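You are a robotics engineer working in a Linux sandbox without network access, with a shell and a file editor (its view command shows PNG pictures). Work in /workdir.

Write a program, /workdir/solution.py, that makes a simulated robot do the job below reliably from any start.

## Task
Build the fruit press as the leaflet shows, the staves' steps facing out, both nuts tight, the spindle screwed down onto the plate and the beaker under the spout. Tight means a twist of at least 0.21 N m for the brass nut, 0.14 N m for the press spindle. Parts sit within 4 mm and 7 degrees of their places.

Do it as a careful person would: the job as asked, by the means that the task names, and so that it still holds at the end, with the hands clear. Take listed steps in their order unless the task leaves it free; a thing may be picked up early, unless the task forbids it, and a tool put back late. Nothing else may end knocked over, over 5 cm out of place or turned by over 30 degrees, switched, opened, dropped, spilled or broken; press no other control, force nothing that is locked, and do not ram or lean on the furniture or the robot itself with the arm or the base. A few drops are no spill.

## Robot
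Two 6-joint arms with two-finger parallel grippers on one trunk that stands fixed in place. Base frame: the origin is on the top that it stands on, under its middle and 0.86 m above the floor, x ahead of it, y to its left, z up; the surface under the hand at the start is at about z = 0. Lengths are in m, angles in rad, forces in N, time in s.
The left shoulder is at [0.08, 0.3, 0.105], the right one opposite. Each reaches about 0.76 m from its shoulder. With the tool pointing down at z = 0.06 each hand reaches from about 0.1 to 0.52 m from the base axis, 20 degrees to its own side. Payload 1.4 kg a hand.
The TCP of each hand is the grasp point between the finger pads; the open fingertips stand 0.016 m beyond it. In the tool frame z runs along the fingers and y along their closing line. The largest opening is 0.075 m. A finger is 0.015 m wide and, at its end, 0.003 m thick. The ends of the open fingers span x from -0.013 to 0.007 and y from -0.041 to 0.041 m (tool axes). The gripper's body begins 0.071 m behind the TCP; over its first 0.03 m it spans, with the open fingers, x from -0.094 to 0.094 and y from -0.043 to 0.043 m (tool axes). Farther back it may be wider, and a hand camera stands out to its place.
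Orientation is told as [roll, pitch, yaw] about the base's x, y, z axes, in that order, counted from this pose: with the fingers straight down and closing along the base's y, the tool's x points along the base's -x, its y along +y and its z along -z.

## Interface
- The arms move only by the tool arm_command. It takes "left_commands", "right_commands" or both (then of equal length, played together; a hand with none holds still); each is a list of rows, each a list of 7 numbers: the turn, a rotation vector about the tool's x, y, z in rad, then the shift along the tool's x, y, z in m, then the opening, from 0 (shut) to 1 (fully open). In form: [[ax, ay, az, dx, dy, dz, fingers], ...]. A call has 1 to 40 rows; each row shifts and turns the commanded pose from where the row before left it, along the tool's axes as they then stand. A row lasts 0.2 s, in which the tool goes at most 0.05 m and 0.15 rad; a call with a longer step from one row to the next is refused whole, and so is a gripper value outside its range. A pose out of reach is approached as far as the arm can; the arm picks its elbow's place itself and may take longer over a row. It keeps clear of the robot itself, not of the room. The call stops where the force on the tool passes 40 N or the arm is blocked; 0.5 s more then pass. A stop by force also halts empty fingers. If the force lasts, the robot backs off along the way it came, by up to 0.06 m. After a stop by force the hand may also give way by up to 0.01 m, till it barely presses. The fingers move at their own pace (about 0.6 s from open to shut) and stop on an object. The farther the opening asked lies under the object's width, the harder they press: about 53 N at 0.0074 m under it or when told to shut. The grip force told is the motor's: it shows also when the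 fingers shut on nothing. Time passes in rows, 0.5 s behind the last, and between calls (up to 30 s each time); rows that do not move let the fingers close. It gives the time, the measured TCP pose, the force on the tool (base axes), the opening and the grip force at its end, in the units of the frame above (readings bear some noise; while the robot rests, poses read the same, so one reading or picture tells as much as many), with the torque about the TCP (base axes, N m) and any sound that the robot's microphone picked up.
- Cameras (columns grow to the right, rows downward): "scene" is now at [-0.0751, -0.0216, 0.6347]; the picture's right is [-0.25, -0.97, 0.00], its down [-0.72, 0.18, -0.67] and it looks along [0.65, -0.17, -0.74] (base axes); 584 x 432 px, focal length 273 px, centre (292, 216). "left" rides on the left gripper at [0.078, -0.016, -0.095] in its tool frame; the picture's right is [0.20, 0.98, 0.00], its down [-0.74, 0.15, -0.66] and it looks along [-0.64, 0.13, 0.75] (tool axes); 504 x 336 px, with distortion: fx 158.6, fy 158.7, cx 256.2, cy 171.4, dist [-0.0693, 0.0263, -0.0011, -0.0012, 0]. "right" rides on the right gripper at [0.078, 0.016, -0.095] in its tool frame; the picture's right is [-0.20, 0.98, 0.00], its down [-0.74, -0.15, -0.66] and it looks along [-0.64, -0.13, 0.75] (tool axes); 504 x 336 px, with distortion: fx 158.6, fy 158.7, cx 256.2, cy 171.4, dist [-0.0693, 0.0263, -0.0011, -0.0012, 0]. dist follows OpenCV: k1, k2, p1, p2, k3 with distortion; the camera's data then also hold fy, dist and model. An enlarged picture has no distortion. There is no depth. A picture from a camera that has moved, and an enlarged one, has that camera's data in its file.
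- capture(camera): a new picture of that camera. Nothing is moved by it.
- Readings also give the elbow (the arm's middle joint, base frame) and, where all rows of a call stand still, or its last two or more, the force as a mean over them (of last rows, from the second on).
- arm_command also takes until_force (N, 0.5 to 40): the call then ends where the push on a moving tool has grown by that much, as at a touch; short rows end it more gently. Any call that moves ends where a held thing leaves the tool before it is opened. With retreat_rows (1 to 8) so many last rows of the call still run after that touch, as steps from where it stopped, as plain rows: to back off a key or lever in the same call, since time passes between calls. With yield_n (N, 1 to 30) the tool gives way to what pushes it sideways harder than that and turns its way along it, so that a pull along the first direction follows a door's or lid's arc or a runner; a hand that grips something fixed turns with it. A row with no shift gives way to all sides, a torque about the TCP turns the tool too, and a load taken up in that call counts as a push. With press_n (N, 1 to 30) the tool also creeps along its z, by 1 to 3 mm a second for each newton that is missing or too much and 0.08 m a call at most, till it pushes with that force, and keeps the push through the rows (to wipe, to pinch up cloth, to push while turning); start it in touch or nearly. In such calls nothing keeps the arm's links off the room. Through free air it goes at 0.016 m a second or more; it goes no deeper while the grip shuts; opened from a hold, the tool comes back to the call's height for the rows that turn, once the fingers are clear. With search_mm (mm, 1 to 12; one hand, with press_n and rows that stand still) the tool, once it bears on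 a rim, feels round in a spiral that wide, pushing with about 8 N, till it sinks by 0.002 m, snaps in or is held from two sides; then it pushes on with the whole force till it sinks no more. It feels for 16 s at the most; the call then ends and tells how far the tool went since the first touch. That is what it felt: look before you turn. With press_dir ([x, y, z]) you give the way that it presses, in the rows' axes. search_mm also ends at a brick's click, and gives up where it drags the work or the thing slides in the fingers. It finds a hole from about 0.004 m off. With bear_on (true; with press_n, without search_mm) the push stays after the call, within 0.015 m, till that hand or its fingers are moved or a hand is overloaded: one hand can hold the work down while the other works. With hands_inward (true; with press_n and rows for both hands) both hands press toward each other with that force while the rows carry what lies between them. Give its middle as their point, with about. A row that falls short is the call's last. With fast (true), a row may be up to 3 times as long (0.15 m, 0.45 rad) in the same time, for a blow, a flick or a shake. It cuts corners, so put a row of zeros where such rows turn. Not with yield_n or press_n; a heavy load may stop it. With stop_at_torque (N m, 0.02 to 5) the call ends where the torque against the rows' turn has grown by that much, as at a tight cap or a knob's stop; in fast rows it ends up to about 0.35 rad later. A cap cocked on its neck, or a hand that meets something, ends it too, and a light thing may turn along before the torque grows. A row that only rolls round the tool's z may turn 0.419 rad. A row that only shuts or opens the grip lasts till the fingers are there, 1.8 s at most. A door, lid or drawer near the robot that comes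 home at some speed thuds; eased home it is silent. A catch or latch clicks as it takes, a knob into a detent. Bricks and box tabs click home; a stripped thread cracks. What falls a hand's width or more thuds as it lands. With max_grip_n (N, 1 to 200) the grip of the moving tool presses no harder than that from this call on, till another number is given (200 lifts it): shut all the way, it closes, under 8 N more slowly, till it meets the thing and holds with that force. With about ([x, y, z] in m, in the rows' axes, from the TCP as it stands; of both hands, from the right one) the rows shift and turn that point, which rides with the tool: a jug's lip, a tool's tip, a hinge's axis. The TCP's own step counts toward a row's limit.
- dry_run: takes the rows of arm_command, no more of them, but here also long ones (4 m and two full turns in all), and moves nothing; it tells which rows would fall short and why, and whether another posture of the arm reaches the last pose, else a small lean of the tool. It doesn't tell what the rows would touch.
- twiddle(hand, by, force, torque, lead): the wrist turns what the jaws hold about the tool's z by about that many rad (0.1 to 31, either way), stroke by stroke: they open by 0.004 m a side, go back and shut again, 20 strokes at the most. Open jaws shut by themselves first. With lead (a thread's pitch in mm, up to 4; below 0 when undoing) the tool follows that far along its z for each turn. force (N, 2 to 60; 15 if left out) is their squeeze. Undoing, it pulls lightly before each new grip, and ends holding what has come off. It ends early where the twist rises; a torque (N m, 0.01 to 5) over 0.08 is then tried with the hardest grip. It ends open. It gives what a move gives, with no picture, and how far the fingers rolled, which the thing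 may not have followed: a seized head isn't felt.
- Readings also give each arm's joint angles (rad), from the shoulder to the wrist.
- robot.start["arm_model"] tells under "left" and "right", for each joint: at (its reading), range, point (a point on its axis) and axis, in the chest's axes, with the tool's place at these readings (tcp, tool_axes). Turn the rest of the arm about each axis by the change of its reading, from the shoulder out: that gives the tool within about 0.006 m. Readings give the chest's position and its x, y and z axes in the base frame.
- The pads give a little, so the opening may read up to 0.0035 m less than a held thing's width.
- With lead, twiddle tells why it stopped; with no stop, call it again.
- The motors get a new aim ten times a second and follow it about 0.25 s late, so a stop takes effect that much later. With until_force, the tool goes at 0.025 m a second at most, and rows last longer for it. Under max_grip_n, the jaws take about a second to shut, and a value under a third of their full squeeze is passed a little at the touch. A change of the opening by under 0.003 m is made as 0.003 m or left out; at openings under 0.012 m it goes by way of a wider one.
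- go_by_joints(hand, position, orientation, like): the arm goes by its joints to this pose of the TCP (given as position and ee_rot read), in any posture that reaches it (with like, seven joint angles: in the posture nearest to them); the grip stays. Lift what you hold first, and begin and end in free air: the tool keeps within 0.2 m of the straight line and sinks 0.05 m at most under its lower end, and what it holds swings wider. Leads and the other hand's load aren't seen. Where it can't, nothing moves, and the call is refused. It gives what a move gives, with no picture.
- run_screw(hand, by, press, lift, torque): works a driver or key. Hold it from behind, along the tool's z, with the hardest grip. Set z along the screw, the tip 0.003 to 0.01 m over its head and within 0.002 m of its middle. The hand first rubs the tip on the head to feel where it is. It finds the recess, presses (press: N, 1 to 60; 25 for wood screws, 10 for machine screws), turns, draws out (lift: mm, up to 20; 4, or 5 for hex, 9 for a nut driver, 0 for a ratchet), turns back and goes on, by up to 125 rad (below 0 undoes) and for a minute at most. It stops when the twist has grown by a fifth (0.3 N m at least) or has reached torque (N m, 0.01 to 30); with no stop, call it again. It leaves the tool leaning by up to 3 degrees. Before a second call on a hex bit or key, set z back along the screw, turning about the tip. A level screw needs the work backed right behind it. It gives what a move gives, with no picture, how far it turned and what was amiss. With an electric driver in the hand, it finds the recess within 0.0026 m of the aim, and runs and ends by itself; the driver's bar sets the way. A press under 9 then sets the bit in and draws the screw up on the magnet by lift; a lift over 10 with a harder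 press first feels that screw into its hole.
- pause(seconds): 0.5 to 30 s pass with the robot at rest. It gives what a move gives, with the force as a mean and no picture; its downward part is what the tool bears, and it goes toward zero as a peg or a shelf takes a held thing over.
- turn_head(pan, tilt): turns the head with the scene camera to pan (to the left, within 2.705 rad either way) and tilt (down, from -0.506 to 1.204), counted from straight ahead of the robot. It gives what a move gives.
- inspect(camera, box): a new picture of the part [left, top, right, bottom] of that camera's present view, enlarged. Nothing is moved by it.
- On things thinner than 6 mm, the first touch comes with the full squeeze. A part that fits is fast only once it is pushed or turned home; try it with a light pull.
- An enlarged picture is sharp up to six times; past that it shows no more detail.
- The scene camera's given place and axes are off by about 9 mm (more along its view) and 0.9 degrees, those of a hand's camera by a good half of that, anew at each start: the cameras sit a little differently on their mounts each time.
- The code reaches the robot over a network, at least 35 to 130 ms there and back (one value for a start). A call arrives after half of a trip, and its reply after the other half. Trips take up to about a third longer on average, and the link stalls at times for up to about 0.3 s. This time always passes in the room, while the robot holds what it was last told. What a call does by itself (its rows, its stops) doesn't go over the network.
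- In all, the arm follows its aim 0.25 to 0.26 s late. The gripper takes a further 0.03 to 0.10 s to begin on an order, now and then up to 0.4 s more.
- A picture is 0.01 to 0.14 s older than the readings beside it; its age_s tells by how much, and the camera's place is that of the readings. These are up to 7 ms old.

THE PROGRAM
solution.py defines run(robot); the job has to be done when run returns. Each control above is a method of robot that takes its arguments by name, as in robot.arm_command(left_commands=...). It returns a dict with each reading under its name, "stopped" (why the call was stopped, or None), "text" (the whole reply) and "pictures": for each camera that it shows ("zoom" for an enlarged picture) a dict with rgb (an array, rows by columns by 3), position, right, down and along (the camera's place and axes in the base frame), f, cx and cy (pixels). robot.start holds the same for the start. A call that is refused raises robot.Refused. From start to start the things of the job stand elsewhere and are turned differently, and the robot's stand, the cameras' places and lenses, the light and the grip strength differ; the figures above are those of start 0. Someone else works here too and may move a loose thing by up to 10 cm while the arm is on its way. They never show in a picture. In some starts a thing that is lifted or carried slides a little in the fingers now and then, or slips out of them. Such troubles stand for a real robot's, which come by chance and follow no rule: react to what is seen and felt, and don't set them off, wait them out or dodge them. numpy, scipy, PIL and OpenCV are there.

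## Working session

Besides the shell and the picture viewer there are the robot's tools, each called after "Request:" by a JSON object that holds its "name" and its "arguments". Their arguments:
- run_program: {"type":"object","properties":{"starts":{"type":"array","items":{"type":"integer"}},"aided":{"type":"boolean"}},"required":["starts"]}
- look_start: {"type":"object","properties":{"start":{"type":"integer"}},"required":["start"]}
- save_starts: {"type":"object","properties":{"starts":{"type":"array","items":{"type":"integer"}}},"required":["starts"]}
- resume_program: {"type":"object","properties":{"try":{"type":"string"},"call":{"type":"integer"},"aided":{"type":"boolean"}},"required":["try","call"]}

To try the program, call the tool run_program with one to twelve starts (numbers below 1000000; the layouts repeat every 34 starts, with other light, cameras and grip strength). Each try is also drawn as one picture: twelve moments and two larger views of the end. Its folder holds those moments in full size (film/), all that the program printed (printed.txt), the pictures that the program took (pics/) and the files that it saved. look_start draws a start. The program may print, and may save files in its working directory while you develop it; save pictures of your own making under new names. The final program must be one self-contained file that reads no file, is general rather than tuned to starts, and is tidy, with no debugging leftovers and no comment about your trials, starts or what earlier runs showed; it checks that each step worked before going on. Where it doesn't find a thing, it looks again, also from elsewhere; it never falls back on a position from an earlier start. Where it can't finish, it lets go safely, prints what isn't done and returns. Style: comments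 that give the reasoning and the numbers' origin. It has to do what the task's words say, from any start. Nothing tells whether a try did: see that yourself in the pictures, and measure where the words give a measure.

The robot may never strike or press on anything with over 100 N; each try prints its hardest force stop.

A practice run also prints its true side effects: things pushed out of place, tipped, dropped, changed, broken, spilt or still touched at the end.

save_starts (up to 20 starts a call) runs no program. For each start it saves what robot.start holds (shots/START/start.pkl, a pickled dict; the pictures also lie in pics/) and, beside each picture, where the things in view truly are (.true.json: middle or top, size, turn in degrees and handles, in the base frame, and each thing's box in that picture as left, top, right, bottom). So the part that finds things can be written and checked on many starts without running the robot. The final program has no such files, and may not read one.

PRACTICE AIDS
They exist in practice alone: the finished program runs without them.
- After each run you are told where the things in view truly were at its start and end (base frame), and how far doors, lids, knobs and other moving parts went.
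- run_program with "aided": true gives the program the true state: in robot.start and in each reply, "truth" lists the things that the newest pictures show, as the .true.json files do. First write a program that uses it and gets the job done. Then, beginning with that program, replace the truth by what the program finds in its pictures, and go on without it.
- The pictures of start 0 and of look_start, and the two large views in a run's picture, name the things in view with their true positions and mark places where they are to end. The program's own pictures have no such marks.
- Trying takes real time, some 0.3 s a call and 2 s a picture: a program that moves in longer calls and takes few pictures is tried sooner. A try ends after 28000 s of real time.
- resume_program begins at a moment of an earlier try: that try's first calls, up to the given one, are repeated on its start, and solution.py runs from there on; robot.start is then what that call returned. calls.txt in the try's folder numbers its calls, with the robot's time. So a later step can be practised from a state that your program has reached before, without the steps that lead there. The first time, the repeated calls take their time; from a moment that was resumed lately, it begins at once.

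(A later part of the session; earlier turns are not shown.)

```bash
cd /workdir && cat src/h_eyes.py; cat tools/off.py
```

```text
# ---------------------------------------------------------------- looking

# A hand this high clears any part that lies about unseen.
OVER_ALL = 0.13


def cloud(centre, radius):
    """Points spread through a cube."""
    return centre + radius * np.array(list(itertools.product((-1, 0, 1), repeat=3)))


class Eyes(Motion):
    def __init__(self, robot):
        super().__init__(robot)
        self.lost, self.seats = [], {}

    def picture(self, name, box):
        picture = self.ask("inspect", camera=name, box=[int(v) for v in box])["pictures"]["zoom"]
        if name in self.arms:
            arm = self.arms[name]
            arm.moved_to(inverse(name, camera_pose(picture) @ inv(arm.mount)))
        return View(picture, self.cameras[name])

    def box_around(self, name, points, things, framed=True):
        """The part of a camera's picture that holds the points; None where it sees few of them."""
        lens, camera = self.robot.start["pictures"][name], self.cameras[name].pose
        size = np.array(lens["rgb"].shape[1::-1])
        points = np.r_[points, (points + points.mean(0)) / 2]
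        local = apply(inv(camera), points)
        flat = local[:, :2] / np.maximum(local[:, 2:], 0.001)
        k1, k2 = lens.get("dist", (0, 0))[:2]
        r2 = (flat ** 2).sum(1, keepdims=True)
        uv = flat * (1 + k1 * r2 + k2 * r2 ** 2) * lens["f"] + [lens["cx"], lens["cy"]]
        seen = (r2[:, 0] < 3.5) & ((uv > 0) & (uv < size)).all(1) & self.in_sight(points, [camera[:3, 3]], things)[0]
        if seen.mean() < 0.2:
            return None
        low, high = uv[r2[:, 0] < 5].min(0).clip(0, size), uv[r2[:, 0] < 5].max(0).clip(0, size)
        half = size / 2 * np.clip(((high - low + 6) / size).max(), 1 / 6, 1)
        middle = np.clip((low + high) / 2, half, size - half)
        return np.rint(np.r_[middle - half, middle + half] if framed else np.r_[low, high])

    def views_of(self, points, things, names=None):
        boxes = {name: self.box_around(name, points, things) for name in names or self.cameras}
        return [self.picture(name, box) for name, box in boxes.items() if box is not None]

    def unsettle(self, thing, times):
        """Allow for a thing's having been pushed or rolled a little, or having slid between the fingers."""
        if isinstance(thing.parent, Arm):
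            pinch = thing.parent.pose @ PINCH
            thing.loosen(times * spread((0.6, 2.5, 0.6), (1.5, 0.3, 1.5)), pinch[:3, :3], pinch[:3, 3])
        else:
            thing.loosen(times * (level(1, 3) if thing in self.fixed else spread((1, 1, 2), (2.5, 2.5, 1))))
        if thing is self.spindle and not thing.parent:
            thing.loosen(times * spread((0, 0, 6), 0), thing.pose[:3, :3])

    def shows(self, thing, views, fits, trust=0.5):
        """How well it fits; the less of it is in view, the more that is taken on trust.
        A loose nut's outline is so vague that it would fit the grain of the bench, too."""
        support, length = fits.get(thing, (0, 0))
        if length and thing in self.nuts and not thing.parent:
            support *= likeness(thing, views)
        return (support * length + trust * 20) / (length + 20)

    def trace(self, views, thing):
        """Lay a thing's outline roughly onto the views, farther afield if need be; gives how well it fits."""
        before, best = self.belief.saved(), (-1.0, None)
        for times in (0, 1, 3):
            self.unsettle(thing, times)
            for arm in self.arms.values():
                arm.strain(min(3 * times, 4))
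            support = self.shows(thing, views, self.belief.fit(views, [thing], 0.05), 0.5 - times / 6) - 0.035 * np.sqrt(times)
            if support > best[0] and (times < 3 or self.has_room(thing)):
                best = support, self.belief.saved()
            self.belief.restore(before)
            if best[0] > WELL_SEEN:
                break
        self.belief.restore(best[1])
        return best[0]

    def confirm(self, views, wanted, others=()):
        """Fit the things to the views. Gives those of the wanted that are not where they should be;
        if there are any, nothing is learnt."""
        before = self.belief.saved()
        missing = [thing for thing in wanted if self.trace(views, thing) < SEEN]
        if missing:
            self.belief.restore(before)
        else:
            self.belief.fit(views, [*wanted, *others])
        return missing

    def watch(self, wanted, points, names=None):
        """Look closely at the points, to place the wanted things and their neighbours exactly."""
        middle = points.mean(0)
        others = [thing for thing in self.belief.frames if isinstance(thing, Thing) and thing.found
                  and thing not in wanted and thing.roughness < 2
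                  and norm(thing.corners().mean(0) - middle) < thing.shape.radius() + 0.05]
        missing = self.confirm(self.views_of(points, wanted, names), wanted, others)
        if missing:
            wider = np.concatenate([points] + [thing.corners() for thing in missing])
            missing = self.confirm(self.views_of(middle + 1.3 * (wider - middle), wanted), wanted, others)
        if missing:
            self.lost += missing
            raise Trouble("the %s is not where it should be" % missing[0].name)

    def lookouts(self, arm, point, near, far, margin, slant=1.0):
        """Clear postures in which the hand's camera sees the point beyond its fingertips."""
        rng, count = self.belief.rng, 2500
        heading, roll = rng.uniform(-np.pi, np.pi, (2, count))
        eyes = (shift(*point) @ rot_z(heading) @ rot_y(rng.uniform(0.1, slant, count)) @ FINGERS_DOWN @ rot_z(roll)
                @ pose(place=-UP * rng.uniform(near, far, (count, 1))) @ rot_y(rng.uniform(0.2, 0.35, count)))
        tools = eyes @ shift(*-arm.mount[:3, 3])
        postures = arm.posture_for(tools[tools[:, 2, 3] > OVER_ALL])
        postures = postures[(freedom(postures) > 0.12) & (postures[:, 1] > PARK[1]) & (abs(postures[:, 0]) < 1.4)][:80]
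        if not len(postures):
            return postures
        return postures[self.room(arm, postures, arm.width, self.obstacles(arm), margin, True) >= margin]

    def attend(self, arm, point, near=0.15, slant=1.45, other=None):
        """Bring an idle hand's camera to where it sees the point from another side than the other
        camera does, which is the head's unless given. False where there is no room for that."""
        postures = self.lookouts(arm, point, near, near + 0.12, 0.04, slant)
        if len(postures):
            eyes = (arm.frames_at(postures)[6] @ arm.mount)[:, :3, 3]
            around = [thing for thing in self.parts if norm(thing.corners().mean(0) - point) < 0.01]
            seen = self.in_sight(cloud(point, 0.015), eyes, [arm, *arm.fingers.values(), *around]).mean(1)
            across = norm(np.cross(unit(eyes - point), unit((other or self.head).pose[:3, 3] - point)), axis=1)
            effort = norm(eyes - point, axis=1) * (3 + norm(postures - arm.posture, axis=1))
            self.travel(arm, postures[(seen ** 2 * (across + 0.1) / np.sqrt(effort)).argmax()], 0.03)
        return len(postures) > 0

    def survey(self):
        """Raise both arms out of the head's view and find the stand, the mats and the larger parts."""
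        for arm in self.arms.values():
            raised = np.array([arm.posture[0], -0.2, 1.7, 1.2, np.pi / 2, 0])
            self.send(arm, self.paced(arm, [arm.posture, raised, PARK]))
        for pan, tilt in ((0.0, 0.95), (0.15, 0.85), (-0.15, 1.05)):
            self.take_in(self.ask("turn_head", pan=pan, tilt=tilt))
            picture = self.ask("capture", camera="scene")["pictures"]["scene"]
            told = camera_pose(picture)
            self.head.put(None, told, spread(1.2, (8, 8, 14)), told[:3, :3])
            if self.find_stand(View(picture, self.head)):
                break
        else:
            raise Trouble("the stand is not to be seen")
        views = self.sweep("scene", self.work_area())
        self.find_mats(views)
        for part in (self.sieve, self.plate, self.beaker):
            self.search(part, views, self.work_area())

    def work_area(self):
        return apply(self.stand.pose, cloud((-0.1, 0, 0.04), np.array([0.27, 0.47, 0.04])))

    def sweep(self, name, points):
        """Enlarged pictures that cover the points, overlapping by about the size of a part."""
        box = self.box_around(name, points, self.belief.frames, False)
        if box is None:
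            return []
        size = np.array(self.robot.start["pictures"][name]["rgb"].shape[1::-1])
        tile, overlap = (size // 4, 34) if name == "scene" else (size // 3, 45)
        counts = np.ceil((box[2:] - box[:2] - tile).clip(0) / (tile - overlap)).astype(int) + 1
        places = [(np.arange(n) - (n - 1) / 2) for n in counts]
        corners = (box[:2] + box[2:] - tile) / 2 + np.array(list(itertools.product(*places))) * (tile - overlap)
        return [self.picture(name, np.r_[corner, corner + tile]) for corner in corners.clip(0, size - tile)]

    def calibrate(self, arm):
        """Learn the errors of the arm and its camera by looking at the stand from unlike postures."""
        ring = apply(self.stand.pose, cloud((0, 0, RING_TOP * MM), np.array([0.08, 0.08, 0.03])))
        nearby = [part for part in self.parts if part.found and part.roughness == 1
                  and (inv(self.stand.pose) @ part.pose)[1, 3] * SIDE[arm.hand] > 0]
        visited, good = [PARK], 0
        self.park(self.other(arm))
        for _ in range(12):
            margin = 0.035 if good > 1 else 0.07
            postures = self.lookouts(arm, ring.mean(0), 0.2, 0.36, margin)
            if not len(postures):
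                continue
            novelty = cdist(postures * [2, 2, 2, 1.5, 1.5, 0.8], np.array(visited) * [2, 2, 2, 1.5, 1.5, 0.8])
            visited.append(postures[(novelty.min(1) - 0.35 * novelty[:, -1]).argmax()])
            arm.opening = (0.02, 0.05)[good % 2]
            self.travel(arm, visited[-1], margin)
            if not self.confirm(self.views_of(cloud(ring.mean(0), 0.09) if good < 2 else ring, self.belief.frames,
                                              [arm.hand]), [self.stand]):
                good += 1
                if good < 6:
                    things, points = nearby, np.concatenate([part.corners() for part in nearby])
                else:
                    things, points = list(arm.fingers.values()), cloud(arm.pose[:3, 3], 0.03)
                self.confirm(self.views_of(points, things, [arm.hand]), [], things)
                if good == 7:
                    return
        raise Trouble("the %s hand's camera does not make out the stand" % arm.hand)

    def review(self, wanted, hints=()):
        """See that what is loose still lies where it did, and find again what does not."""
        known = [thing for thing in [self.stand, *self.parts]
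                 if thing.found and thing not in self.seats and not isinstance(thing.parent, Arm)]
        views = self.views_of(np.concatenate([thing.corners() for thing in known]), self.belief.frames, ["scene"])
        before = self.belief.saved()
        fits = self.belief.fit(views, known)
        self.belief.restore(before)
        missing = self.lost + wanted[:not any(thing.found for thing in wanted)]
        for thing in known:
            if thing not in missing and self.shows(thing, views, fits) < SEEN:
                closer = self.views_of(cloud(thing.corners().mean(0), thing.shape.radius()), [thing], ["scene"])
                missing += self.confirm(closer, [thing])
        if missing:
            self.find(list(dict.fromkeys(missing)), hints)
        self.lost = []
        if not any(thing.found for thing in wanted):
            wanted[0].fell = True
            raise Trouble("the %s is nowhere to be seen" % wanted[0].name)

    def nearest_arm(self, point):
        return min((arm for arm in self.arms.values() if not arm.held), key=lambda arm: norm(shoulder(arm.hand) - point))

    def find(self, things, hints=(), looks=25):
        """Look for the things where they last were, then with the head's camera and then, place by
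        place, with the hands' cameras. What is part of the press moves with the stand."""
        for arm in self.arms.values():
            self.park(arm)
        if self.stand in things and self.confirm(self.views_of(self.stand.corners(), self.belief.frames), [self.stand]):
            if not self.find_stand(View(self.ask("capture", camera="scene")["pictures"]["scene"], self.head)):
                raise Trouble("the stand is not to be seen")
            self.watch([self.stand], self.stand.corners())
        last = {thing: (thing if thing.pose[:3, 3].any() else self.mats[thing is not self.beaker]).corners().mean(0)
                for thing in things if thing in self.parts and thing not in self.seats}
        for thing in last:
            thing.found = thing.found and self.examine(thing, [thing.pose])
        holder = [self.mats[1].pose @ shift(HOLDER[0] * MM, HOLDER[1] * MM, MAT_TOP * MM) @ rot_z(a * DEG)
                  for a in (0, 20, 40)]
        hints = {thing: [*hints, *holder * (thing is self.spindle)] for thing in last}
        stops = list(apply(self.mats[0].pose, np.mgrid[-0.21:0.04:3j, -0.72:0.18:8j, 0.02:1].reshape(3, -1).T))
        area, name = self.work_area(), "scene"
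        for _ in range(looks):
            views = self.sweep(name, area) if not all(thing.found for thing in last) else []
            for thing in [t for t in last if not t.found and views and self.search(t, views, area, hints[t]) > SEEN]:
                thing.found = self.examine(thing, hints[thing])
            missing = [place for thing, place in last.items() if not thing.found]
            if not missing or not stops:
                return
            stop = stops.pop(cdist(stops, missing).min(1).argmin())
            arm = self.nearest_arm(stop)
            self.park(self.other(arm))
            self.attend(arm, stop, 0.22, 0.7)
            area, name = cloud(stop, np.array([0.09, 0.09, 0.01])), arm.hand

    def examine(self, thing, hints):
        """Make sure of a find, and of the way it lies, by looking at it closely from two sides."""
        point, radius = thing.corners().mean(0), thing.shape.radius()
        arm = self.nearest_arm(point)
        self.park(self.other(arm))
        self.attend(arm, point, 0.2, 0.7)
        views = self.views_of(cloud(point, radius), [thing], ["scene", arm.hand])
        # The small parts often lie where a shoulder half hides them from the head.
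        least, choices = (SEEN, (views, views[1:])) if thing.roughness > 1 else (0.45, (views,))
        if not any(some and self.search(thing, some, cloud(point, 0.025), hints) > least for some in choices):
            return False
        self.attend(arm, point, 0.2, 1.0, arm.camera)
        return not self.confirm(self.views_of(thing.corners(), [thing], [arm.hand]), [thing])


import sys,glob,json,pickle,time,types
for f in sorted(glob.glob('/workdir/src/[a-z]_*.py')): exec(compile(open(f).read(),f,'exec'))
np.set_printoptions(precision=1,suppress=True,linewidth=200)
def pic(f): return dict({k:np.array(v) for k,v in json.load(open(f[:-3]+'json')).items()},rgb=cv2.imread(f)[...,::-1])
def start(k): return types.SimpleNamespace(start=pickle.load(open(f'/workdir/shots/{k}/start.pkl','rb')))
def truth(k): return [t for c in('scene','left','right') for t in json.load(open(f'/workdir/shots/{k}/pics/000_{c}.true.json'))['things']]
def draw(B,v,s=1,gain=1.2,things=None):
    im=cv2.resize(cv2.convertScaleAbs(v.rgb[...,::-1],alpha=gain),None,fx=s,fy=s,interpolation=cv2.INTER_CUBIC)
    for o,_,t in B.belief.sights([v],things or [t for t in B.fixed+B.parts if t.found],0):
        for u in (o.uv+.5)*s-.5: cv2.circle(im,tuple(np.rint(u*8).astype(int)),6,(0,0,255),-1,cv2.LINE_AA,3)
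    return im
def tile(ims,cols,out='/workdir/v/a.png'):
    h=max(i.shape[0] for i in ims);w=max(i.shape[1] for i in ims);M=np.zeros((h*((len(ims)+cols-1)//cols),w*cols,3),np.uint8)
    for k,i in enumerate(ims): M[k//cols*h:k//cols*h+i.shape[0],k%cols*w:k%cols*w+i.shape[1]]=i
    cv2.imwrite(out,M)
def rect(V,F,lim,s,grid=10):
    x,y=np.meshgrid(np.arange(lim[0],lim[1],1/s),np.arange(lim[3],lim[2],-1/s));o=0
    for v in V:
        X=apply(inv(v.camera.pose)@F,np.stack([x,y,0*x],-1)*MM);uv=v.pixels(X).astype('f4');o=np.where(v.holds(X,1)[...,None],cv2.remap(v.rgb,uv[...,0],uv[...,1],cv2.INTER_CUBIC),o)
    o=o[...,::-1].clip(0,255).astype('u1');g=o.copy()
    for a in range(-1000,1000,grid):
        c=(255,255,0) if a%(5*grid) else (0,0,255);u,w=int((a-lim[0])*s),int((lim[3]-a)*s);cv2.line(g,(u,0),(u,9999),c);cv2.line(g,(0,w),(9999,w),c)
        if a%(grid*(1 if grid*s>=30 else 5))==0:
            for im in(o,g): cv2.putText(im,str(a),(u-8,10),0,.33,(0,255,255));cv2.putText(im,str(a),(0,w+3),0,.33,(0,255,255))
    return cv2.addWeighted(o,.75,g,.25,0)
_d=open('/workdir/tools/dev.py').read();exec(_d[_d.index('def state_of'):_d.index('def mark')])
U=np.array([1/DEG]*3+[1e3]*3)
def job(d): return globals().get('Job',Eyes)(types.SimpleNamespace(start=pickle.load(open(d+'/start.pkl','rb'))))
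def look(j,d,n):
    s=pickle.load(open(d+'/look_%04d.pkl'%n,'rb'));set_state(j,s);F=j.belief.frames
    return [View(pic(pics(d)[c]),j.cameras[name]) for c,name in s['views']],[F[i] for i in s['wanted']],[F[i] for i in s['others']]
def looks(d): return [int(f[-8:-4]) for f in sorted(glob.glob(d+'/look_*.pkl'))]
@functools.lru_cache(50)
def pics(d):
    C=[int(l.split()[0]) for l in open(d+'/calls.txt') if 'inspect' in l or 'capture' in l]
    F=sorted([f for f in glob.glob(d+'/pics/*.png') if '/000_' not in f],key=lambda f:int(f.split('/')[-1].split('_')[0]))
    return dict(zip(C[::-1],F[::-1]))
```

```bash
cd /workdir && tools/lg 018 37 968 1012 200; ls runs/018_start37 | grep -v look_ | tr '\n' ' '; ls runs/018_start37 | grep look_ | tail -14 | tr '\n' ' '; cat src/j_hands.py
```

```text
969 look slr stand 0.73/558 plate 0.46/231 | 0.84 0.59 0.51 0.18 0.47 0.23 0.46 0.22 0.79 0.75 0.38 0.82 [-0. 0. 0.3 -0.3 0.3 0. ] [-0.8 0.8 0.3 0.1 0.5 -0.3]
969 SEAT plate [ 0.1 -0.1 15. -0.3 0.8 -0.8]
970 MARK plate [285 174]
971 PLAN beam 13 right score 0.61 home w 28 tilt 45 [ -0. -14. 9.]
972 anchor r [-0. -0. -0. 0. -0. 0.] 
973 r travel<grasp 30 at [ 71. -284.8 58.9] F [-0.6 -0.9 0.0] w 43.8 0.0 
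975 look sr beam 0.79/488 | 0.78 0.63 0.76 [-0.1 0.2 -0.1 -1.2 -1.9 -0.2]
976 r slide 1 at [ 69.6 -285.4 44.5] F [1.5 1.2 0.3] w 43.8 0.1 
977 r slide 1 at [ 69.5 -285.5 38. ] F [0.6 1.2 0.8] w 43.8 0.0 
978 look r beam 0.65/152 | 0.84 0.93 0.57 [ 0. -0.1 -0. 0.1 0.1 0.5]
979 r slide 1 at [ 69.7 -286.8 31.8] F [0.3 0.8 0.5] w 43.8 0.1 
980 r shut<grasp 1 {'max_grip_n': 200} at [ 69.5 -287. 30. ] F [-1.4 0.5 2.2] w 27.9 54.1 
981 r pick<<lambda> 4 at [ 67.1 -273.2 41.2] F [0.1 0.9 -3.3] w 27.9 54.0 
983 look sr beam 0.75/301 | 0.72 0.59 0.85 [ 0.2 -0.6 0.2 0.1 -0.5 0.4]
983 PLAN beam 13 right score 0.88 home w 28 tilt 45 [ -0.1 -14.2 7.8]
984 anchor r [ 0. 0.3 0. -0.9 -0.1 -0.1] 
985 TROUBLE the right arm was stopped: stopped in row 6 (right hand): the held thing left the tool; the commanded pose is now the measured one
985 r travel<advance 37 at [ 110. -255.3 204. ] F [2.0 0.2 0.3] w 0.0 37.7 the right arm was stopped: stopped in row 6 (right hand): the held thing left the tool; the commanded pose is now the measure
986 r recover<persist 2 at [ 111.1 -270.8 210.7] F [0.3 0.2 0.5] w 15.0 0.0 
988 anchor r [0. 0. 0. 0. 0. 0.] 
989 r travel<park 16 at [-136.9 -205.7 253. ] F [0.2 1.7 -0.3] w 15.0 0.1 
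1004 SEARCH beam 15 0.59 [463.6 209.4 36.2] lean 113
1005 anchor l [0. 0. 0. 0. 0. 0.] 
1006 l travel<attend 18 at [ 22.5 263.8 126.4] F [-1.8 1.0 -2.8] w 16.8 0.1 
1008 SEARCH beam 2 0.55 [412.1 214.6 42.8] lean 97
1009 anchor l [-0. -0.1 0. 0.3 -0.1 -0. ] 
1010 l travel<attend 29 at [ 14.1 294.4 145. ] F [-2.2 0.3 -1.3] w 16.8 0.0 
1011 look l beam 0.89/205 | [ -0.8 -4.2 -0.4 -19.9 -4.3 16.9]
1011 TROUBLE no grip takes the beam to its place
calls.txt film film.png log.txt o_0022.jpg o_0023.jpg o_0026.jpg o_0029.jpg o_0030.jpg o_0033.jpg o_0036.jpg o_0039.jpg o_0040.jpg o_0043.jpg o_0044.jpg o_0050.jpg o_0051.jpg o_0054.jpg o_0055.jpg o_0058.jpg o_0061.jpg o_0064.jpg o_0065.jpg o_0068.jpg o_0069.jpg o_0072.jpg o_0073.jpg o_0082.jpg o_0089.jpg o_0098.jpg o_0122.jpg o_0129.jpg o_0163.jpg o_0171.jpg o_0174.jpg o_0179.jpg o_0183.jpg o_0193.jpg o_0200.jpg o_0203.jpg o_0210.jpg o_0215.jpg o_0220.jpg o_0233.jpg o_0238.jpg o_0246.jpg o_0249.jpg o_0259.jpg o_0263.jpg o_0275.jpg o_0280.jpg o_0283.jpg o_0287.jpg o_0292.jpg o_0297.jpg o_0304.jpg o_0309.jpg o_0315.jpg o_0318.jpg o_0328.jpg o_0332.jpg o_0342.jpg o_0350.jpg o_0353.jpg o_0358.jpg o_0363.jpg o_0368.jpg o_0376.jpg o_0381.jpg o_0390.jpg o_0393.jpg o_0398.jpg o_0403.jpg o_0408.jpg o_0421.jpg o_0426.jpg o_0434.jpg o_0437.jpg o_0449.jpg o_0455.jpg o_0460.jpg o_0471.jpg o_0476.jpg o_0484.jpg o_0487.jpg o_0493.jpg o_0498.jpg o_0503.jpg o_0516.jpg o_0521.jpg o_0529.jpg o_0532.jpg o_0544.jpg o_0550.jpg o_0555.jpg o_0570.jpg o_0575.jpg o_0584.jpg o_0587.jpg o_0592.jpg o_0597.jpg o_0602.jpg o_0608.jpg o_0613.jpg o_0619.jpg o_0622.jpg o_0632.jpg o_0636.jpg o_0647.jpg o_0654.jpg o_0657.jpg o_0662.jpg o_0667.jpg o_0672.jpg o_0687.jpg o_0692.jpg o_0700.jpg o_0703.jpg o_0713.jpg o_0718.jpg o_0723.jpg o_0738.jpg o_0743.jpg o_0751.jpg o_0755.jpg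 o_0760.jpg o_0788.jpg o_0794.jpg o_0797.jpg o_0802.jpg o_0806.jpg o_0810.jpg o_0825.jpg o_0833.jpg o_0838.jpg o_0845.jpg o_0851.jpg o_0854.jpg o_0859.jpg o_0864.jpg o_0869.jpg o_0893.jpg o_0896.jpg o_0905.jpg o_0909.jpg o_0912.jpg o_0917.jpg o_0921.jpg o_0931.jpg o_0936.jpg o_0939.jpg o_0944.jpg o_0949.jpg o_0954.jpg o_0964.jpg o_0969.jpg o_0975.jpg o_0978.jpg o_0983.jpg o_1011.jpg o_1021.jpg o_1031.jpg o_1041.jpg o_1045.jpg o_1047.jpg o_1051.jpg o_1070.jpg pics printed.txt sends.txt solution.py start.pkl state_1073.pkl state_164.pkl state_239.pkl state_310.pkl state_382.pkl state_427.pkl state_477.pkl state_522.pkl state_576.pkl state_614.pkl state_693.pkl state_744.pkl state_846.pkl state_894.pkl state_970.pkl trouble_1011.pkl trouble_1021.pkl trouble_1031.pkl trouble_1057.pkl trouble_1070.pkl trouble_762.pkl trouble_985.pkl look_0954.pkl look_0964.pkl look_0969.pkl look_0975.pkl look_0978.pkl look_0983.pkl look_1011.pkl look_1021.pkl look_1031.pkl look_1041.pkl look_1045.pkl look_1047.pkl look_1051.pkl look_1070.pkl # ---------------------------------------------------------------- picking and placing

# Going down, the loaded joints keep sliding, so nearly the whole sideways miss can be made up.
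STEER = np.array([0.5, 0.5, 0.5, 0.9, 0.9, 1.0])
# A part is brought to so high over its opening. If it is so far to the side, it cannot be in it.
ABOVE, ASTRAY = 18 * MM, 7 * MM


class Hands(Planner):
    def grasp(self, arm, thing, grip):
        def tool(height):
            return shift(z=height) @ thing.pose @ grip.tool

        self.park(self.other(arm))
        self.rise(arm)
        arm.opening = grip.width + SPARE
        self.travel(arm, arm.posture_for(tool(HOVER)))
        self.unsettle(thing, 0.3)
        self.watch([thing], thing.corners(), ["scene", arm.hand])
        for height in (HOVER, 0.015, 0.007) if norm(self.miss(arm, tool(0))[3:5]) > 5 * MM else (0.015, 0.007):
            self.slide(arm, tool(height), PINCH, gain=STEER)
        self.watch([thing], thing.corners(), [arm.hand])
        self.slide(arm, tool(0.5 * MM), PINCH, gain=STEER)
        self.settle(arm, tool(0), PINCH, 1.2 * MM)
        self.shut(arm, thing, grip.width)
        thing.down, arm.held = -thing.pose[2, :3], thing
        # The pads centre and square the part; along them it stays where it was.
        slip = gap(PINCH, inv(arm.pose) @ tool(0) @ PINCH) * [0, 1, 0, 1, 0, 1]
        thing.put(arm, nudged(PINCH, slip) @ inv(grip.tool @ PINCH), spread(0.8, 0.4))

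    def pick(self, arm, thing, grip):
        self.grasp(arm, thing, grip)
        lifted = shift(z=HOVER) @ arm.pose
        self.send(arm, self.guided(arm, [arm.pose, *between(arm.pose, lifted, 0.012)]))
        for _ in range(2):
            if self.miss(arm, lifted)[5] > 12 * MM:
                self.lift(arm, lifted)
        if self.miss(arm, lifted)[5] > HOVER - 5 * MM:
            self.let_go(arm, None, SPARE)
            raise Trouble("the %s does not come up" % thing.name)
        self.check_hold(arm)

    def shut(self, arm, thing, width, force=200):
        """A light grip may halt early, at the first finger's touch."""
        self.send(arm, [0.0], max_grip_n=force)
        if not -6 * MM < arm.width - width < (3.5 if force > 50 else 9) * MM or arm.width < 0.8 * MM:
            self.lost.append(thing)
            raise Trouble("the fingers missed the %s" % thing.name)

    def check_hold(self, arm):
        thing = arm.held
        if arm.width < 0.8 * MM:
            raise Trouble("the %s has slipped out" % thing.name)
        self.unsettle(thing, 1)
        self.watch([thing], thing.corners(), ["scene", arm.hand])

    def let_go(self, arm, parent, spare):
        thing = arm.held
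        thing.hand_to(parent)
        arm.held = None
        self.unsettle(thing, 0.7)
        self.send(arm, [arm.eased(8 * MM), arm.width + spare + MM])
        arm.strain(2)
        self.rise(arm)

    def regain(self, arm):
        """Find a part again that has swung round between the pads; False if it does not show."""
        thing, pinch = arm.held, arm.pose @ PINCH
        self.attend(self.other(arm), pinch[:3, 3], 0.2)
        views = self.views_of(cloud(pinch[:3, 3], 1.5 * thing.shape.radius()), [thing])
        swings = pinch @ rot_y(np.arange(-96, 97, 12) * DEG) @ inv(PINCH) @ thing.value
        shows = bool(views) and self.best_fit(thing, views, [(T, spread(5, 5)) for T in swings]) > SEEN
        thing.found = True
        thing.hand_to(arm)
        self.park(self.other(arm))
        return shows

    def set_down(self, arm, place, seen=True):
        thing = arm.held
        self.travel(arm, arm.posture_for(place[0] @ inv(thing.value)))
        if seen:
            self.check_hold(arm)
        for height in (0.016, 0.009, 0.004):
            self.slide(arm, shift(z=height) @ place[-1] @ inv(thing.value), thing.value, gain=STEER)
        self.settle(arm, shift(z=0.004) @ place[-1] @ inv(thing.value), thing.value, 3 * MM)
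        behind = 0.0
        for _ in range(10):
            behind += self.sink(arm, shift(z=-3 * MM), PINCH, 2 * MM)
            if behind > 3.5 * MM:
                break
        if seen and (thing.pose - place[-1])[2] @ np.r_[thing.shape.middle(), 1] > 6 * MM:
            raise Trouble("the %s meets something on its way down" % thing.name)
        self.let_go(arm, None, SPARE)
        self.watch([thing], thing.corners(), ["scene", arm.hand])

    def watch_joint(self, arm, point, slip):
        """Place the held thing and the stand exactly, around the point where they are to meet."""
        thing = arm.held
        if arm.width < 0.8 * MM:
            raise Trouble("the %s has slipped out" % thing.name)
        self.unsettle(thing, slip)
        self.watch([self.stand, thing], np.r_[thing.corners(), cloud((thing.pose @ point)[:3, 3] - 0.01 * UP, 0.022)])

    def line_up(self, arm, tool, point, tolerance, attempt):
        """Bring the point of the held thing just over its opening; tool(h) has it h above the mouth.
        Later attempts bring the other hand's camera close and, should the pictures mislead, try to each side."""
        thing, aside = arm.held, shift(*polar((0.6 + 0.3 * attempt) * MM * (attempt > 1), 137 * attempt))
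        for h in (11 * MM, 6.5 * MM):
            self.slide(arm, aside @ tool(h), thing.value @ point, gain=STEER)
        if attempt % 3 == 1:
            self.attend(self.other(arm), (thing.pose @ point)[:3, 3], 0.18, other=arm.camera)
        self.watch_joint(arm, point, 0.2)
        self.slide(arm, aside @ tool(3 * MM), thing.value @ point, gain=STEER)
        self.settle(arm, aside @ tool(2.5 * MM), thing.value @ point, tolerance)

    def insert(self, arm, path, point, depth, tolerance):
        """Put a point of the held thing that deep into its opening. path(h) is the thing's pose in
        the stand's axes while the point is h above the opening's mouth."""
        thing = arm.held

        def tool(h):
            return self.stand.pose @ path(h) @ inv(thing.value)

        def height():
            return -self.miss(arm, tool(0), thing.value @ point)[5]

        def left():
            return depth + height()

        def astray():
            return self.miss(arm, tool(height()), thing.value @ point)

        def down(by, stride, swing=0.0):
            # A push bends the wrist, which would cock the part if it were not righted as it goes.
            here = thing.pose @ point
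            righting = nudged(here, 0.6 * astray() * (height() < caught)) @ inv(here)
            return self.sink(arm, tool(height() - by) @ inv(tool(height())) @ righting, thing.value @ point, stride, swing)

        caught, attempt, jams = -min(3 * MM, 0.6 * depth), 0, 0
        for _ in range(11):
            if height() > caught:
                self.line_up(arm, tool, point, tolerance, attempt)
                down(height() + min(depth, 6 * MM), 2 * MM)
                attempt += 1
            if height() > caught:
                down(min(left() + MM, 8 * MM), 4 * MM, 6 * MM)
            stuck = [False]
            while len(stuck) < 8 and sum(stuck) < 3 and height() < caught and left() > 0.5 * MM:
                stuck.append(down(min(left() + 3 * MM, 0.016), 4 * MM, 5 * MM * stuck[-1]) > 4.5 * MM)
            arm.strain(3)
            self.unsettle(self.stand, 0.15)
            self.watch_joint(arm, point, 0.6)
            if height() < caught and norm(astray()[3:]) > ASTRAY:
                raise Trouble("the %s has gone down beside its opening" % thing.name)
            jams += height() < caught
            if height() < caught and (left() < 1.8 * MM or jams > 4):
                # The staves give way sideways, so what is between or round them has to be centred.
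                for _ in range(3):
                    if norm(astray()[3:]) > tolerance + 0.5 * MM:
                        self.slide(arm, shift(*astray()[3:5], MM) @ arm.pose)
                return
        raise Trouble("the %s does not go in" % thing.name)
```

```bash
cd /workdir && grep -H "TROUBLE" runs/018_start*/log.txt | grep -v "torque grew" | sed 's/runs.018_start//; s/.log.txt//' | cut -c1-150; echo; grep -H "left the tool" runs/0*_start*/log.txt | grep TROUBLE | sed 's/runs.//; s/.log.txt//' | cut -c1-40; cat src/d_view.py
```

```text
12:1219 1348/2263/117 TROUBLE no grip takes the nut to its place
15:1113 1240/1929/125 TROUBLE no grip takes the nut to its place
15:1123 1266/1958/137 TROUBLE no grip takes the nut to its place
15:1133 1290/1986/149 TROUBLE no grip takes the nut to its place
15:1143 1313/2014/160 TROUBLE no grip takes the nut to its place
15:1153 1336/2042/173 TROUBLE no grip takes the nut to its place
15:1163 1361/2070/183 TROUBLE no grip takes the nut to its place
17:921 932/1376/93 TROUBLE the right arm was stopped: stopped in row 1 (right hand): the held thing left the tool; the commanded pose is now the measu
20:434 466/750/54 TROUBLE the fingers missed the stave
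20:1580 1808/3018/121 TROUBLE the spindle is not where it should be
20:1766 2138/3667/140 TROUBLE the beaker is not where it should be
21:1194 1389/2146/99 TROUBLE the left arm was stopped: stopped in row 4 (left hand): the held thing left the tool; the commanded pose is now the measu
37:762 800/1102/72 TROUBLE the right arm was stopped: stopped in row 11 (right hand): the held thing left the tool; the commanded pose is now the meas
37:985 1029/1431/95 TROUBLE the right arm was stopped: stopped in row 6 (right hand): the held thing left the tool; the commanded pose is now the meas
37:1011 1056/1461/103 TROUBLE no grip takes the beam to its place
37:1021 1072/1476/105 TROUBLE no grip takes the beam to its place
37:1031 1086/1490/107 TROUBLE no grip takes the beam to its place
37:1057 1118/1521/109 TROUBLE the fingers missed the beam
37:1070 1136/1540/111 TROUBLE no grip takes the beam to its place

012_start1:328 375/565/60 TROUBLE the ri
012_start10:1048 1139/1567/189 TROUBLE t
012_start12:594 876/1321/78 TROUBLE the 
012_start6:505 656/945/84 TROUBLE the ri
012_start6:715 1020/1479/115 TROUBLE the
014_start1:1251 1520/2954/97 TROUBLE the
014_start1:1324 1596/3110/112 TROUBLE th
014_start7:1642 1813/4534/128 TROUBLE th
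018_start17:921 932/1376/93 TROUBLE the 
018_start21:1194 1389/2146/99 TROUBLE th
018_start37:762 800/1102/72 TROUBLE the 
018_start37:985 1029/1431/95 TROUBLE the
# ---------------------------------------------------------------- pictures

def camera_pose(picture):
    u, _, v = np.linalg.svd(np.array([picture["right"], picture["down"], picture["along"]]).T)
    return pose(u @ v, picture["position"])


def sample(image, uv):
    return cv2.remap(image, uv.astype(np.float32), None, cv2.INTER_LINEAR, borderMode=cv2.BORDER_REPLICATE)


class View:
    """A picture without distortion, and the edges in it."""

    def __init__(self, picture, camera):
        self.camera = camera
        self.rgb = np.asarray(picture["rgb"], np.uint8)
        self.f = float(picture["f"])
        self.centre = float(picture["cx"]) - 0.5, float(picture["cy"]) - 0.5
        self.size = np.array(self.rgb.shape[1::-1])
        self.maps = {}

    def smooth(self):
        return cv2.GaussianBlur(np.float32(self.rgb), (0, 0), 0.6)

    def pixels(self, points):
        """Pixels of points given in the camera's axes."""
        scale = self.f / np.maximum(points[..., 2], 0.01)
        return np.stack([points[..., k] * scale + self.centre[k] for k in (0, 1)], -1)

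    def holds(self, points, border=4):
        uv = self.pixels(points)
        return (points[..., 2] > 0.02) & ((uv > border) & (uv < self.size - 1 - border)).all(-1)

    def crossings(self, uv, normal, reach, ripple):
        """Offsets and strengths (0 to 1) of the edges that cross each point's normal."""
        steps = np.arange(-reach - 1, reach + 1.01, 0.5)
        line = uv[:, None] + steps[:, None] * normal[:, None]
        # Three samples, each a third of a ripple from the next, average it out.
        along = normal[:, None, ::-1] * [1, -1] * np.maximum(ripple / 3, 1.5)[:, None, None]
        left, middle, right = (sample(self.smooth, line + k * along) for k in (-1, 0, 1))
        profile = (left + middle + right) / 3
        slope = norm(profile[:, 2:] - profile[:, :-2], axis=2)
        a, b, c = slope[:, :-2], slope[:, 1:-1], slope[:, 2:]
        # An edge counts only where it runs roughly the model's way.
        lengthwise = norm(right - left, axis=2)[:, 2:-2] / 3 * (ripple[:, None] == 0)
        peak = (b > a) & (b >= c) & (lengthwise < 0.5 * b + 1.5)
        offset = steps[2:-2] + 0.25 * (a - c) / np.minimum(a - 2 * b + c, -1e-6) * peak
        contrast = b / (profile[:, 2:-2].mean(2) + 40)
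        strength = np.clip((contrast - 0.02) / 0.08, 0, 1) * peak
        # The cameras' sharpening leaves a faint echo beside each strong edge.
        return offset, strength * (b > 0.45 * cv2.dilate(b, np.ones((1, 13), np.uint8)))

    def agreement(self, level):
        """For twelve directions: how clearly such an edge lies near, in the picture halved level times."""
        if level not in self.maps:
            small = np.float32(self.rgb)
            for _ in range(level):
                small = cv2.pyrDown(small)
            soft = cv2.GaussianBlur(small, (0, 0), 0.5 if level else 0.8)
            gx, gy = (cv2.Scharr(soft, cv2.CV_32F, *d) / 32 for d in ((1, 0), (0, 1)))
            xx, xy, yy = (gx * gx).sum(2), (gx * gy).sum(2), (gy * gy).sum(2)
            slope, block = np.sqrt(xx + yy), np.ones((3, 3), np.uint8)
            ridge = (slope / (cv2.dilate(slope, block) + 1e-6)) ** 2
            strength = np.clip((slope / (soft.mean(2) + 40) - 0.015) / 0.08, 0, 1) * ridge
            angle = np.arctan2(2 * xy, xx - yy)
            maps = [strength * np.exp(5 * (np.cos(angle - np.float32(k * np.pi / 6)) - 1)) for k in range(12)]
            maps = np.array([cv2.GaussianBlur(cv2.dilate(m, block), (0, 0), 0.9) for m in maps])
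            # Clutter has edges of all directions, and should not count for any.
            self.maps[level] = np.rint(127 * (maps - maps.mean(0))).astype(np.int8)
        return self.maps[level]

    def round_about(self, image, middles, radius):
        """Twelve samples of the image on a circle round each of the middles."""
        across = unit(np.cross(middles, [0, 1, 0]))[:, None]
        x, y = polar(radius, np.arange(12)[:, None] * 30)
        return sample(image, self.pixels(middles[:, None] + x * across + y * np.cross(unit(middles)[:, None], across)))

    def brass(self, poses):
        """From 0 to 1, how clearly a patch of brass as large as a nut lies at each pose. Wood and mats
        fill most of any picture, and both lack the brass's excess of green over the mean of red and blue.
        Where it mirrors a lamp, it is a yellowish white instead."""
        if "brass" not in self.maps:
            r, g, b = np.moveaxis(np.log(cv2.GaussianBlur(np.float32(self.rgb), (0, 0), 1.2) + 8), 2, 0)
            excess = 2 * g - r - b
            self.maps["brass"] = np.dstack([np.clip((excess - np.median(excess) - 0.1) / 0.3, 0, 1) * (r > g - 0.15),
                                            (np.minimum(r, g) > np.log(223)) & (g > b + 0.05)])
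        inner, outer = (self.round_about(self.maps["brass"], poses[:, :3] @ (0, 0, 8 * MM, 1), radius).mean(1)
                        for radius in (8 * MM, 21 * MM))
        return np.clip(2 * inner - 3 * outer, 0, 1).max(1)

    def wood(self, poses):
        """From 0 to 1, how much of a stave at each pose is redder than blue, unlike the mats and the ring."""
        line = poses[:, None, :3, 3] + poses[:, None, :3, 2] * np.linspace(4, 58, 6)[:, None] * MM
        colours = sample(self.smooth, self.pixels(line))
        return (colours[..., 0] > 1.1 * colours[..., 2]).mean(1) ** 2

    def thread(self, poses):
        """From 0 to 1, how clearly stripes of the spindle's pitch run along its shaft at each pose, with
        a dark knob at their end. Two lines are read, since the pixels of a straight edge can stripe one."""
        if "grey" not in self.maps:
            self.maps["grey"] = np.log(self.rgb.mean(2, np.float32) + 15)
        grey = self.maps["grey"]
        knob = poses[:, :3] @ np.array([(*polar(17 * MM, 45 * k), (76, 88)[k % 2] * MM, 1) for k in range(8)]).T
        ground = np.sort(self.round_about(grey, knob.mean(2), 36 * MM))[:, 8:9]
        score = ((ground - sample(grey, self.pixels(knob.swapaxes(1, 2)))) / 0.25 - 0.4).clip(0, 1).mean(1)
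        dark = score.copy()
        for aside in (-1.6 * MM, 1.6 * MM):
            some = np.flatnonzero(score >= min(0.3, score.max()))
            tips, axes = poses[some, None, :3, 3], poses[some, None, :3, 2]
            line = tips + axes * np.arange(8, 62, SPINDLE_PITCH / 6)[:, None] * MM + aside * unit(np.cross(tips, axes))
            slopes = np.tanh(np.diff(sample(grey, self.pixels(line.astype(np.float32)))) / 0.1)
            echo = (slopes[:, 6:] * slopes[:, :-6]).mean(1) - slopes.mean(1) ** 2
            score[some] = np.minimum(score[some], dark[some] * (2 * echo / (slopes.var(1) + 0.1)).clip(0))
        return score

    def match(self, points, along, slack):
        """Agreement with edge points that run along these ways and may be off by slack pixels; 0 outside.
        For speed, x, y and z come first in both arrays."""
        level = int(np.clip(np.rint(np.log2(slack / 2)), 0, 4))
        maps, flat = self.agreement(level), points[:2] / np.maximum(points[2], 0.01)
        du, dv = along[:2] - flat * along[2]
        k = (np.arctan2(dv, du) * (12 / np.pi) + 18.5).astype(np.int32) % 12
        u, v = (np.rint((flat[i] * self.f + self.centre[i]) / 2 ** level).astype(np.int32) for i in (0, 1))
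        _, rows, columns = maps.shape
        inside = (u >= 0) & (u < columns) & (v >= 0) & (v < rows)
        return maps.take((k * rows + v) * columns + u, mode="clip") * inside


class Outline:
    """The edge points of one shape that a view should show, in the camera's axes."""

    def __init__(self, view, shape, T, blockers, apart=2.2, whole=False):
        """T and the poses of blockers, a list of (shape, pose), are in the camera's axes too."""
        local = shape.outline(inv(T)[:3, 3])
        points = apply(T, local)
        keep = np.flatnonzero(view.holds(points) | whole)
        if shape.faint:
            beyond = local[keep] + 0.06 * unit(local[keep] - inv(T)[:3, 3])
            keep = keep[(keep >= shape.faint) | ~shape.hides(beyond, inv(T)[:3, 3])]
        for other, place in blockers:
            if len(keep):
                back = inv(place)
                keep = keep[~other.hides(apply(back, points[keep]), back[:3, 3])]
        uv = view.pixels(points[keep])
        piece = (view.pixels(points[keep] + 0.01 * shape.edges[keep, 3:6] @ T[:3, :3].T) - uv) * 100
        length, normal = norm(piece, axis=1), unit(piece)[:, ::-1] * [1, -1]
        clear = length > 0.2
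        if apart and len(keep) > 1:
            # Two edges that run side by side within a few pixels blur into one: leave them out.
            i, j = cKDTree(uv).query_pairs(apart + 0.5 * np.percentile(length, 90), output_type="ndarray").T
            across = abs(((uv[i] - uv[j]) * unit(normal[i] + normal[j] * np.sign(
                (normal[i] * normal[j]).sum(1))[:, None])).sum(1))
            beside = np.sqrt(np.maximum(((uv[i] - uv[j]) ** 2).sum(1) - across ** 2, 0)) < 0.3 * (length[i] + length[j])
            crowded = beside & (across > 0.3) & (across < apart) & (abs((normal[i] * normal[j]).sum(1)) > 0.9)
            clear[i[crowded]] = clear[j[crowded]] = False
        self.index = keep[clear]
        self.local, self.points = local[self.index], points[self.index]
        self.uv, self.normal = uv[clear], normal[clear]
        self.weight = np.minimum(length[clear] / 4, 1)
        self.along = unit(shape.edges[self.index, 3:6])
        self.ripple = shape.ripple * (self.index >= shape.faint) * length[clear] / norm(shape.edges[self.index, 3:6], axis=1)
        self.view, self.pose = view, T
        self.zoom = view.f / np.median(self.points[:, 2]) if len(self.index) else 0.0

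    def scores(self, poses, slack, most=100):
        """Mean agreement with the picture for each of many poses, allowing for slack in m."""
        share = np.cumsum(self.weight)
        some = np.searchsorted(share, (np.arange(most) + 0.5) / most * share[-1])
        rows = np.float32(poses[:, :3].swapaxes(0, 1))
        points = rows[..., :3] @ np.float32(self.local[some].T) + rows[..., 3:]
        along = rows[..., :3] @ np.float32(self.along[some].T)
        return self.view.match(points, along, slack * self.zoom).mean(1) / 127

    def gradient(self, points):
        """Pixels along the normals for each metre that the points move."""
        z = points[:, 2:]
        return np.c_[self.normal, -(self.normal * points[:, :2] / z).sum(1)] * self.view.f / z

    def jacobian(self, T):
        """The same for a nudge of the shape's pose T."""
        points = apply(T, self.local)
        g = self.gradient(points)
        return np.c_[np.cross(points - T[:3, 3], g), g]

    def blur(self):
        """Pixels by which a well placed outline may miss an edge: from the picture or from the model."""
        return np.hypot(0.7, 0.4 * MM * self.zoom)

    def measure(self, reach):
        self.offset, self.strength = self.view.crossings(self.uv, self.normal, reach, self.ripple)

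    def misses(self, T, scale):
        """Pixels from each point to the likeliest edge, and how far to trust that (0 to 1)."""
        moved = ((self.view.pixels(apply(T, self.local)) - self.uv) * self.normal).sum(1)
        miss = self.offset - moved[:, None]
        trust = self.strength / (1 + (miss / scale) ** 2) ** 2
        rows, best = np.arange(len(miss)), trust.argmax(1)
        return miss[rows, best], trust[rows, best]
```

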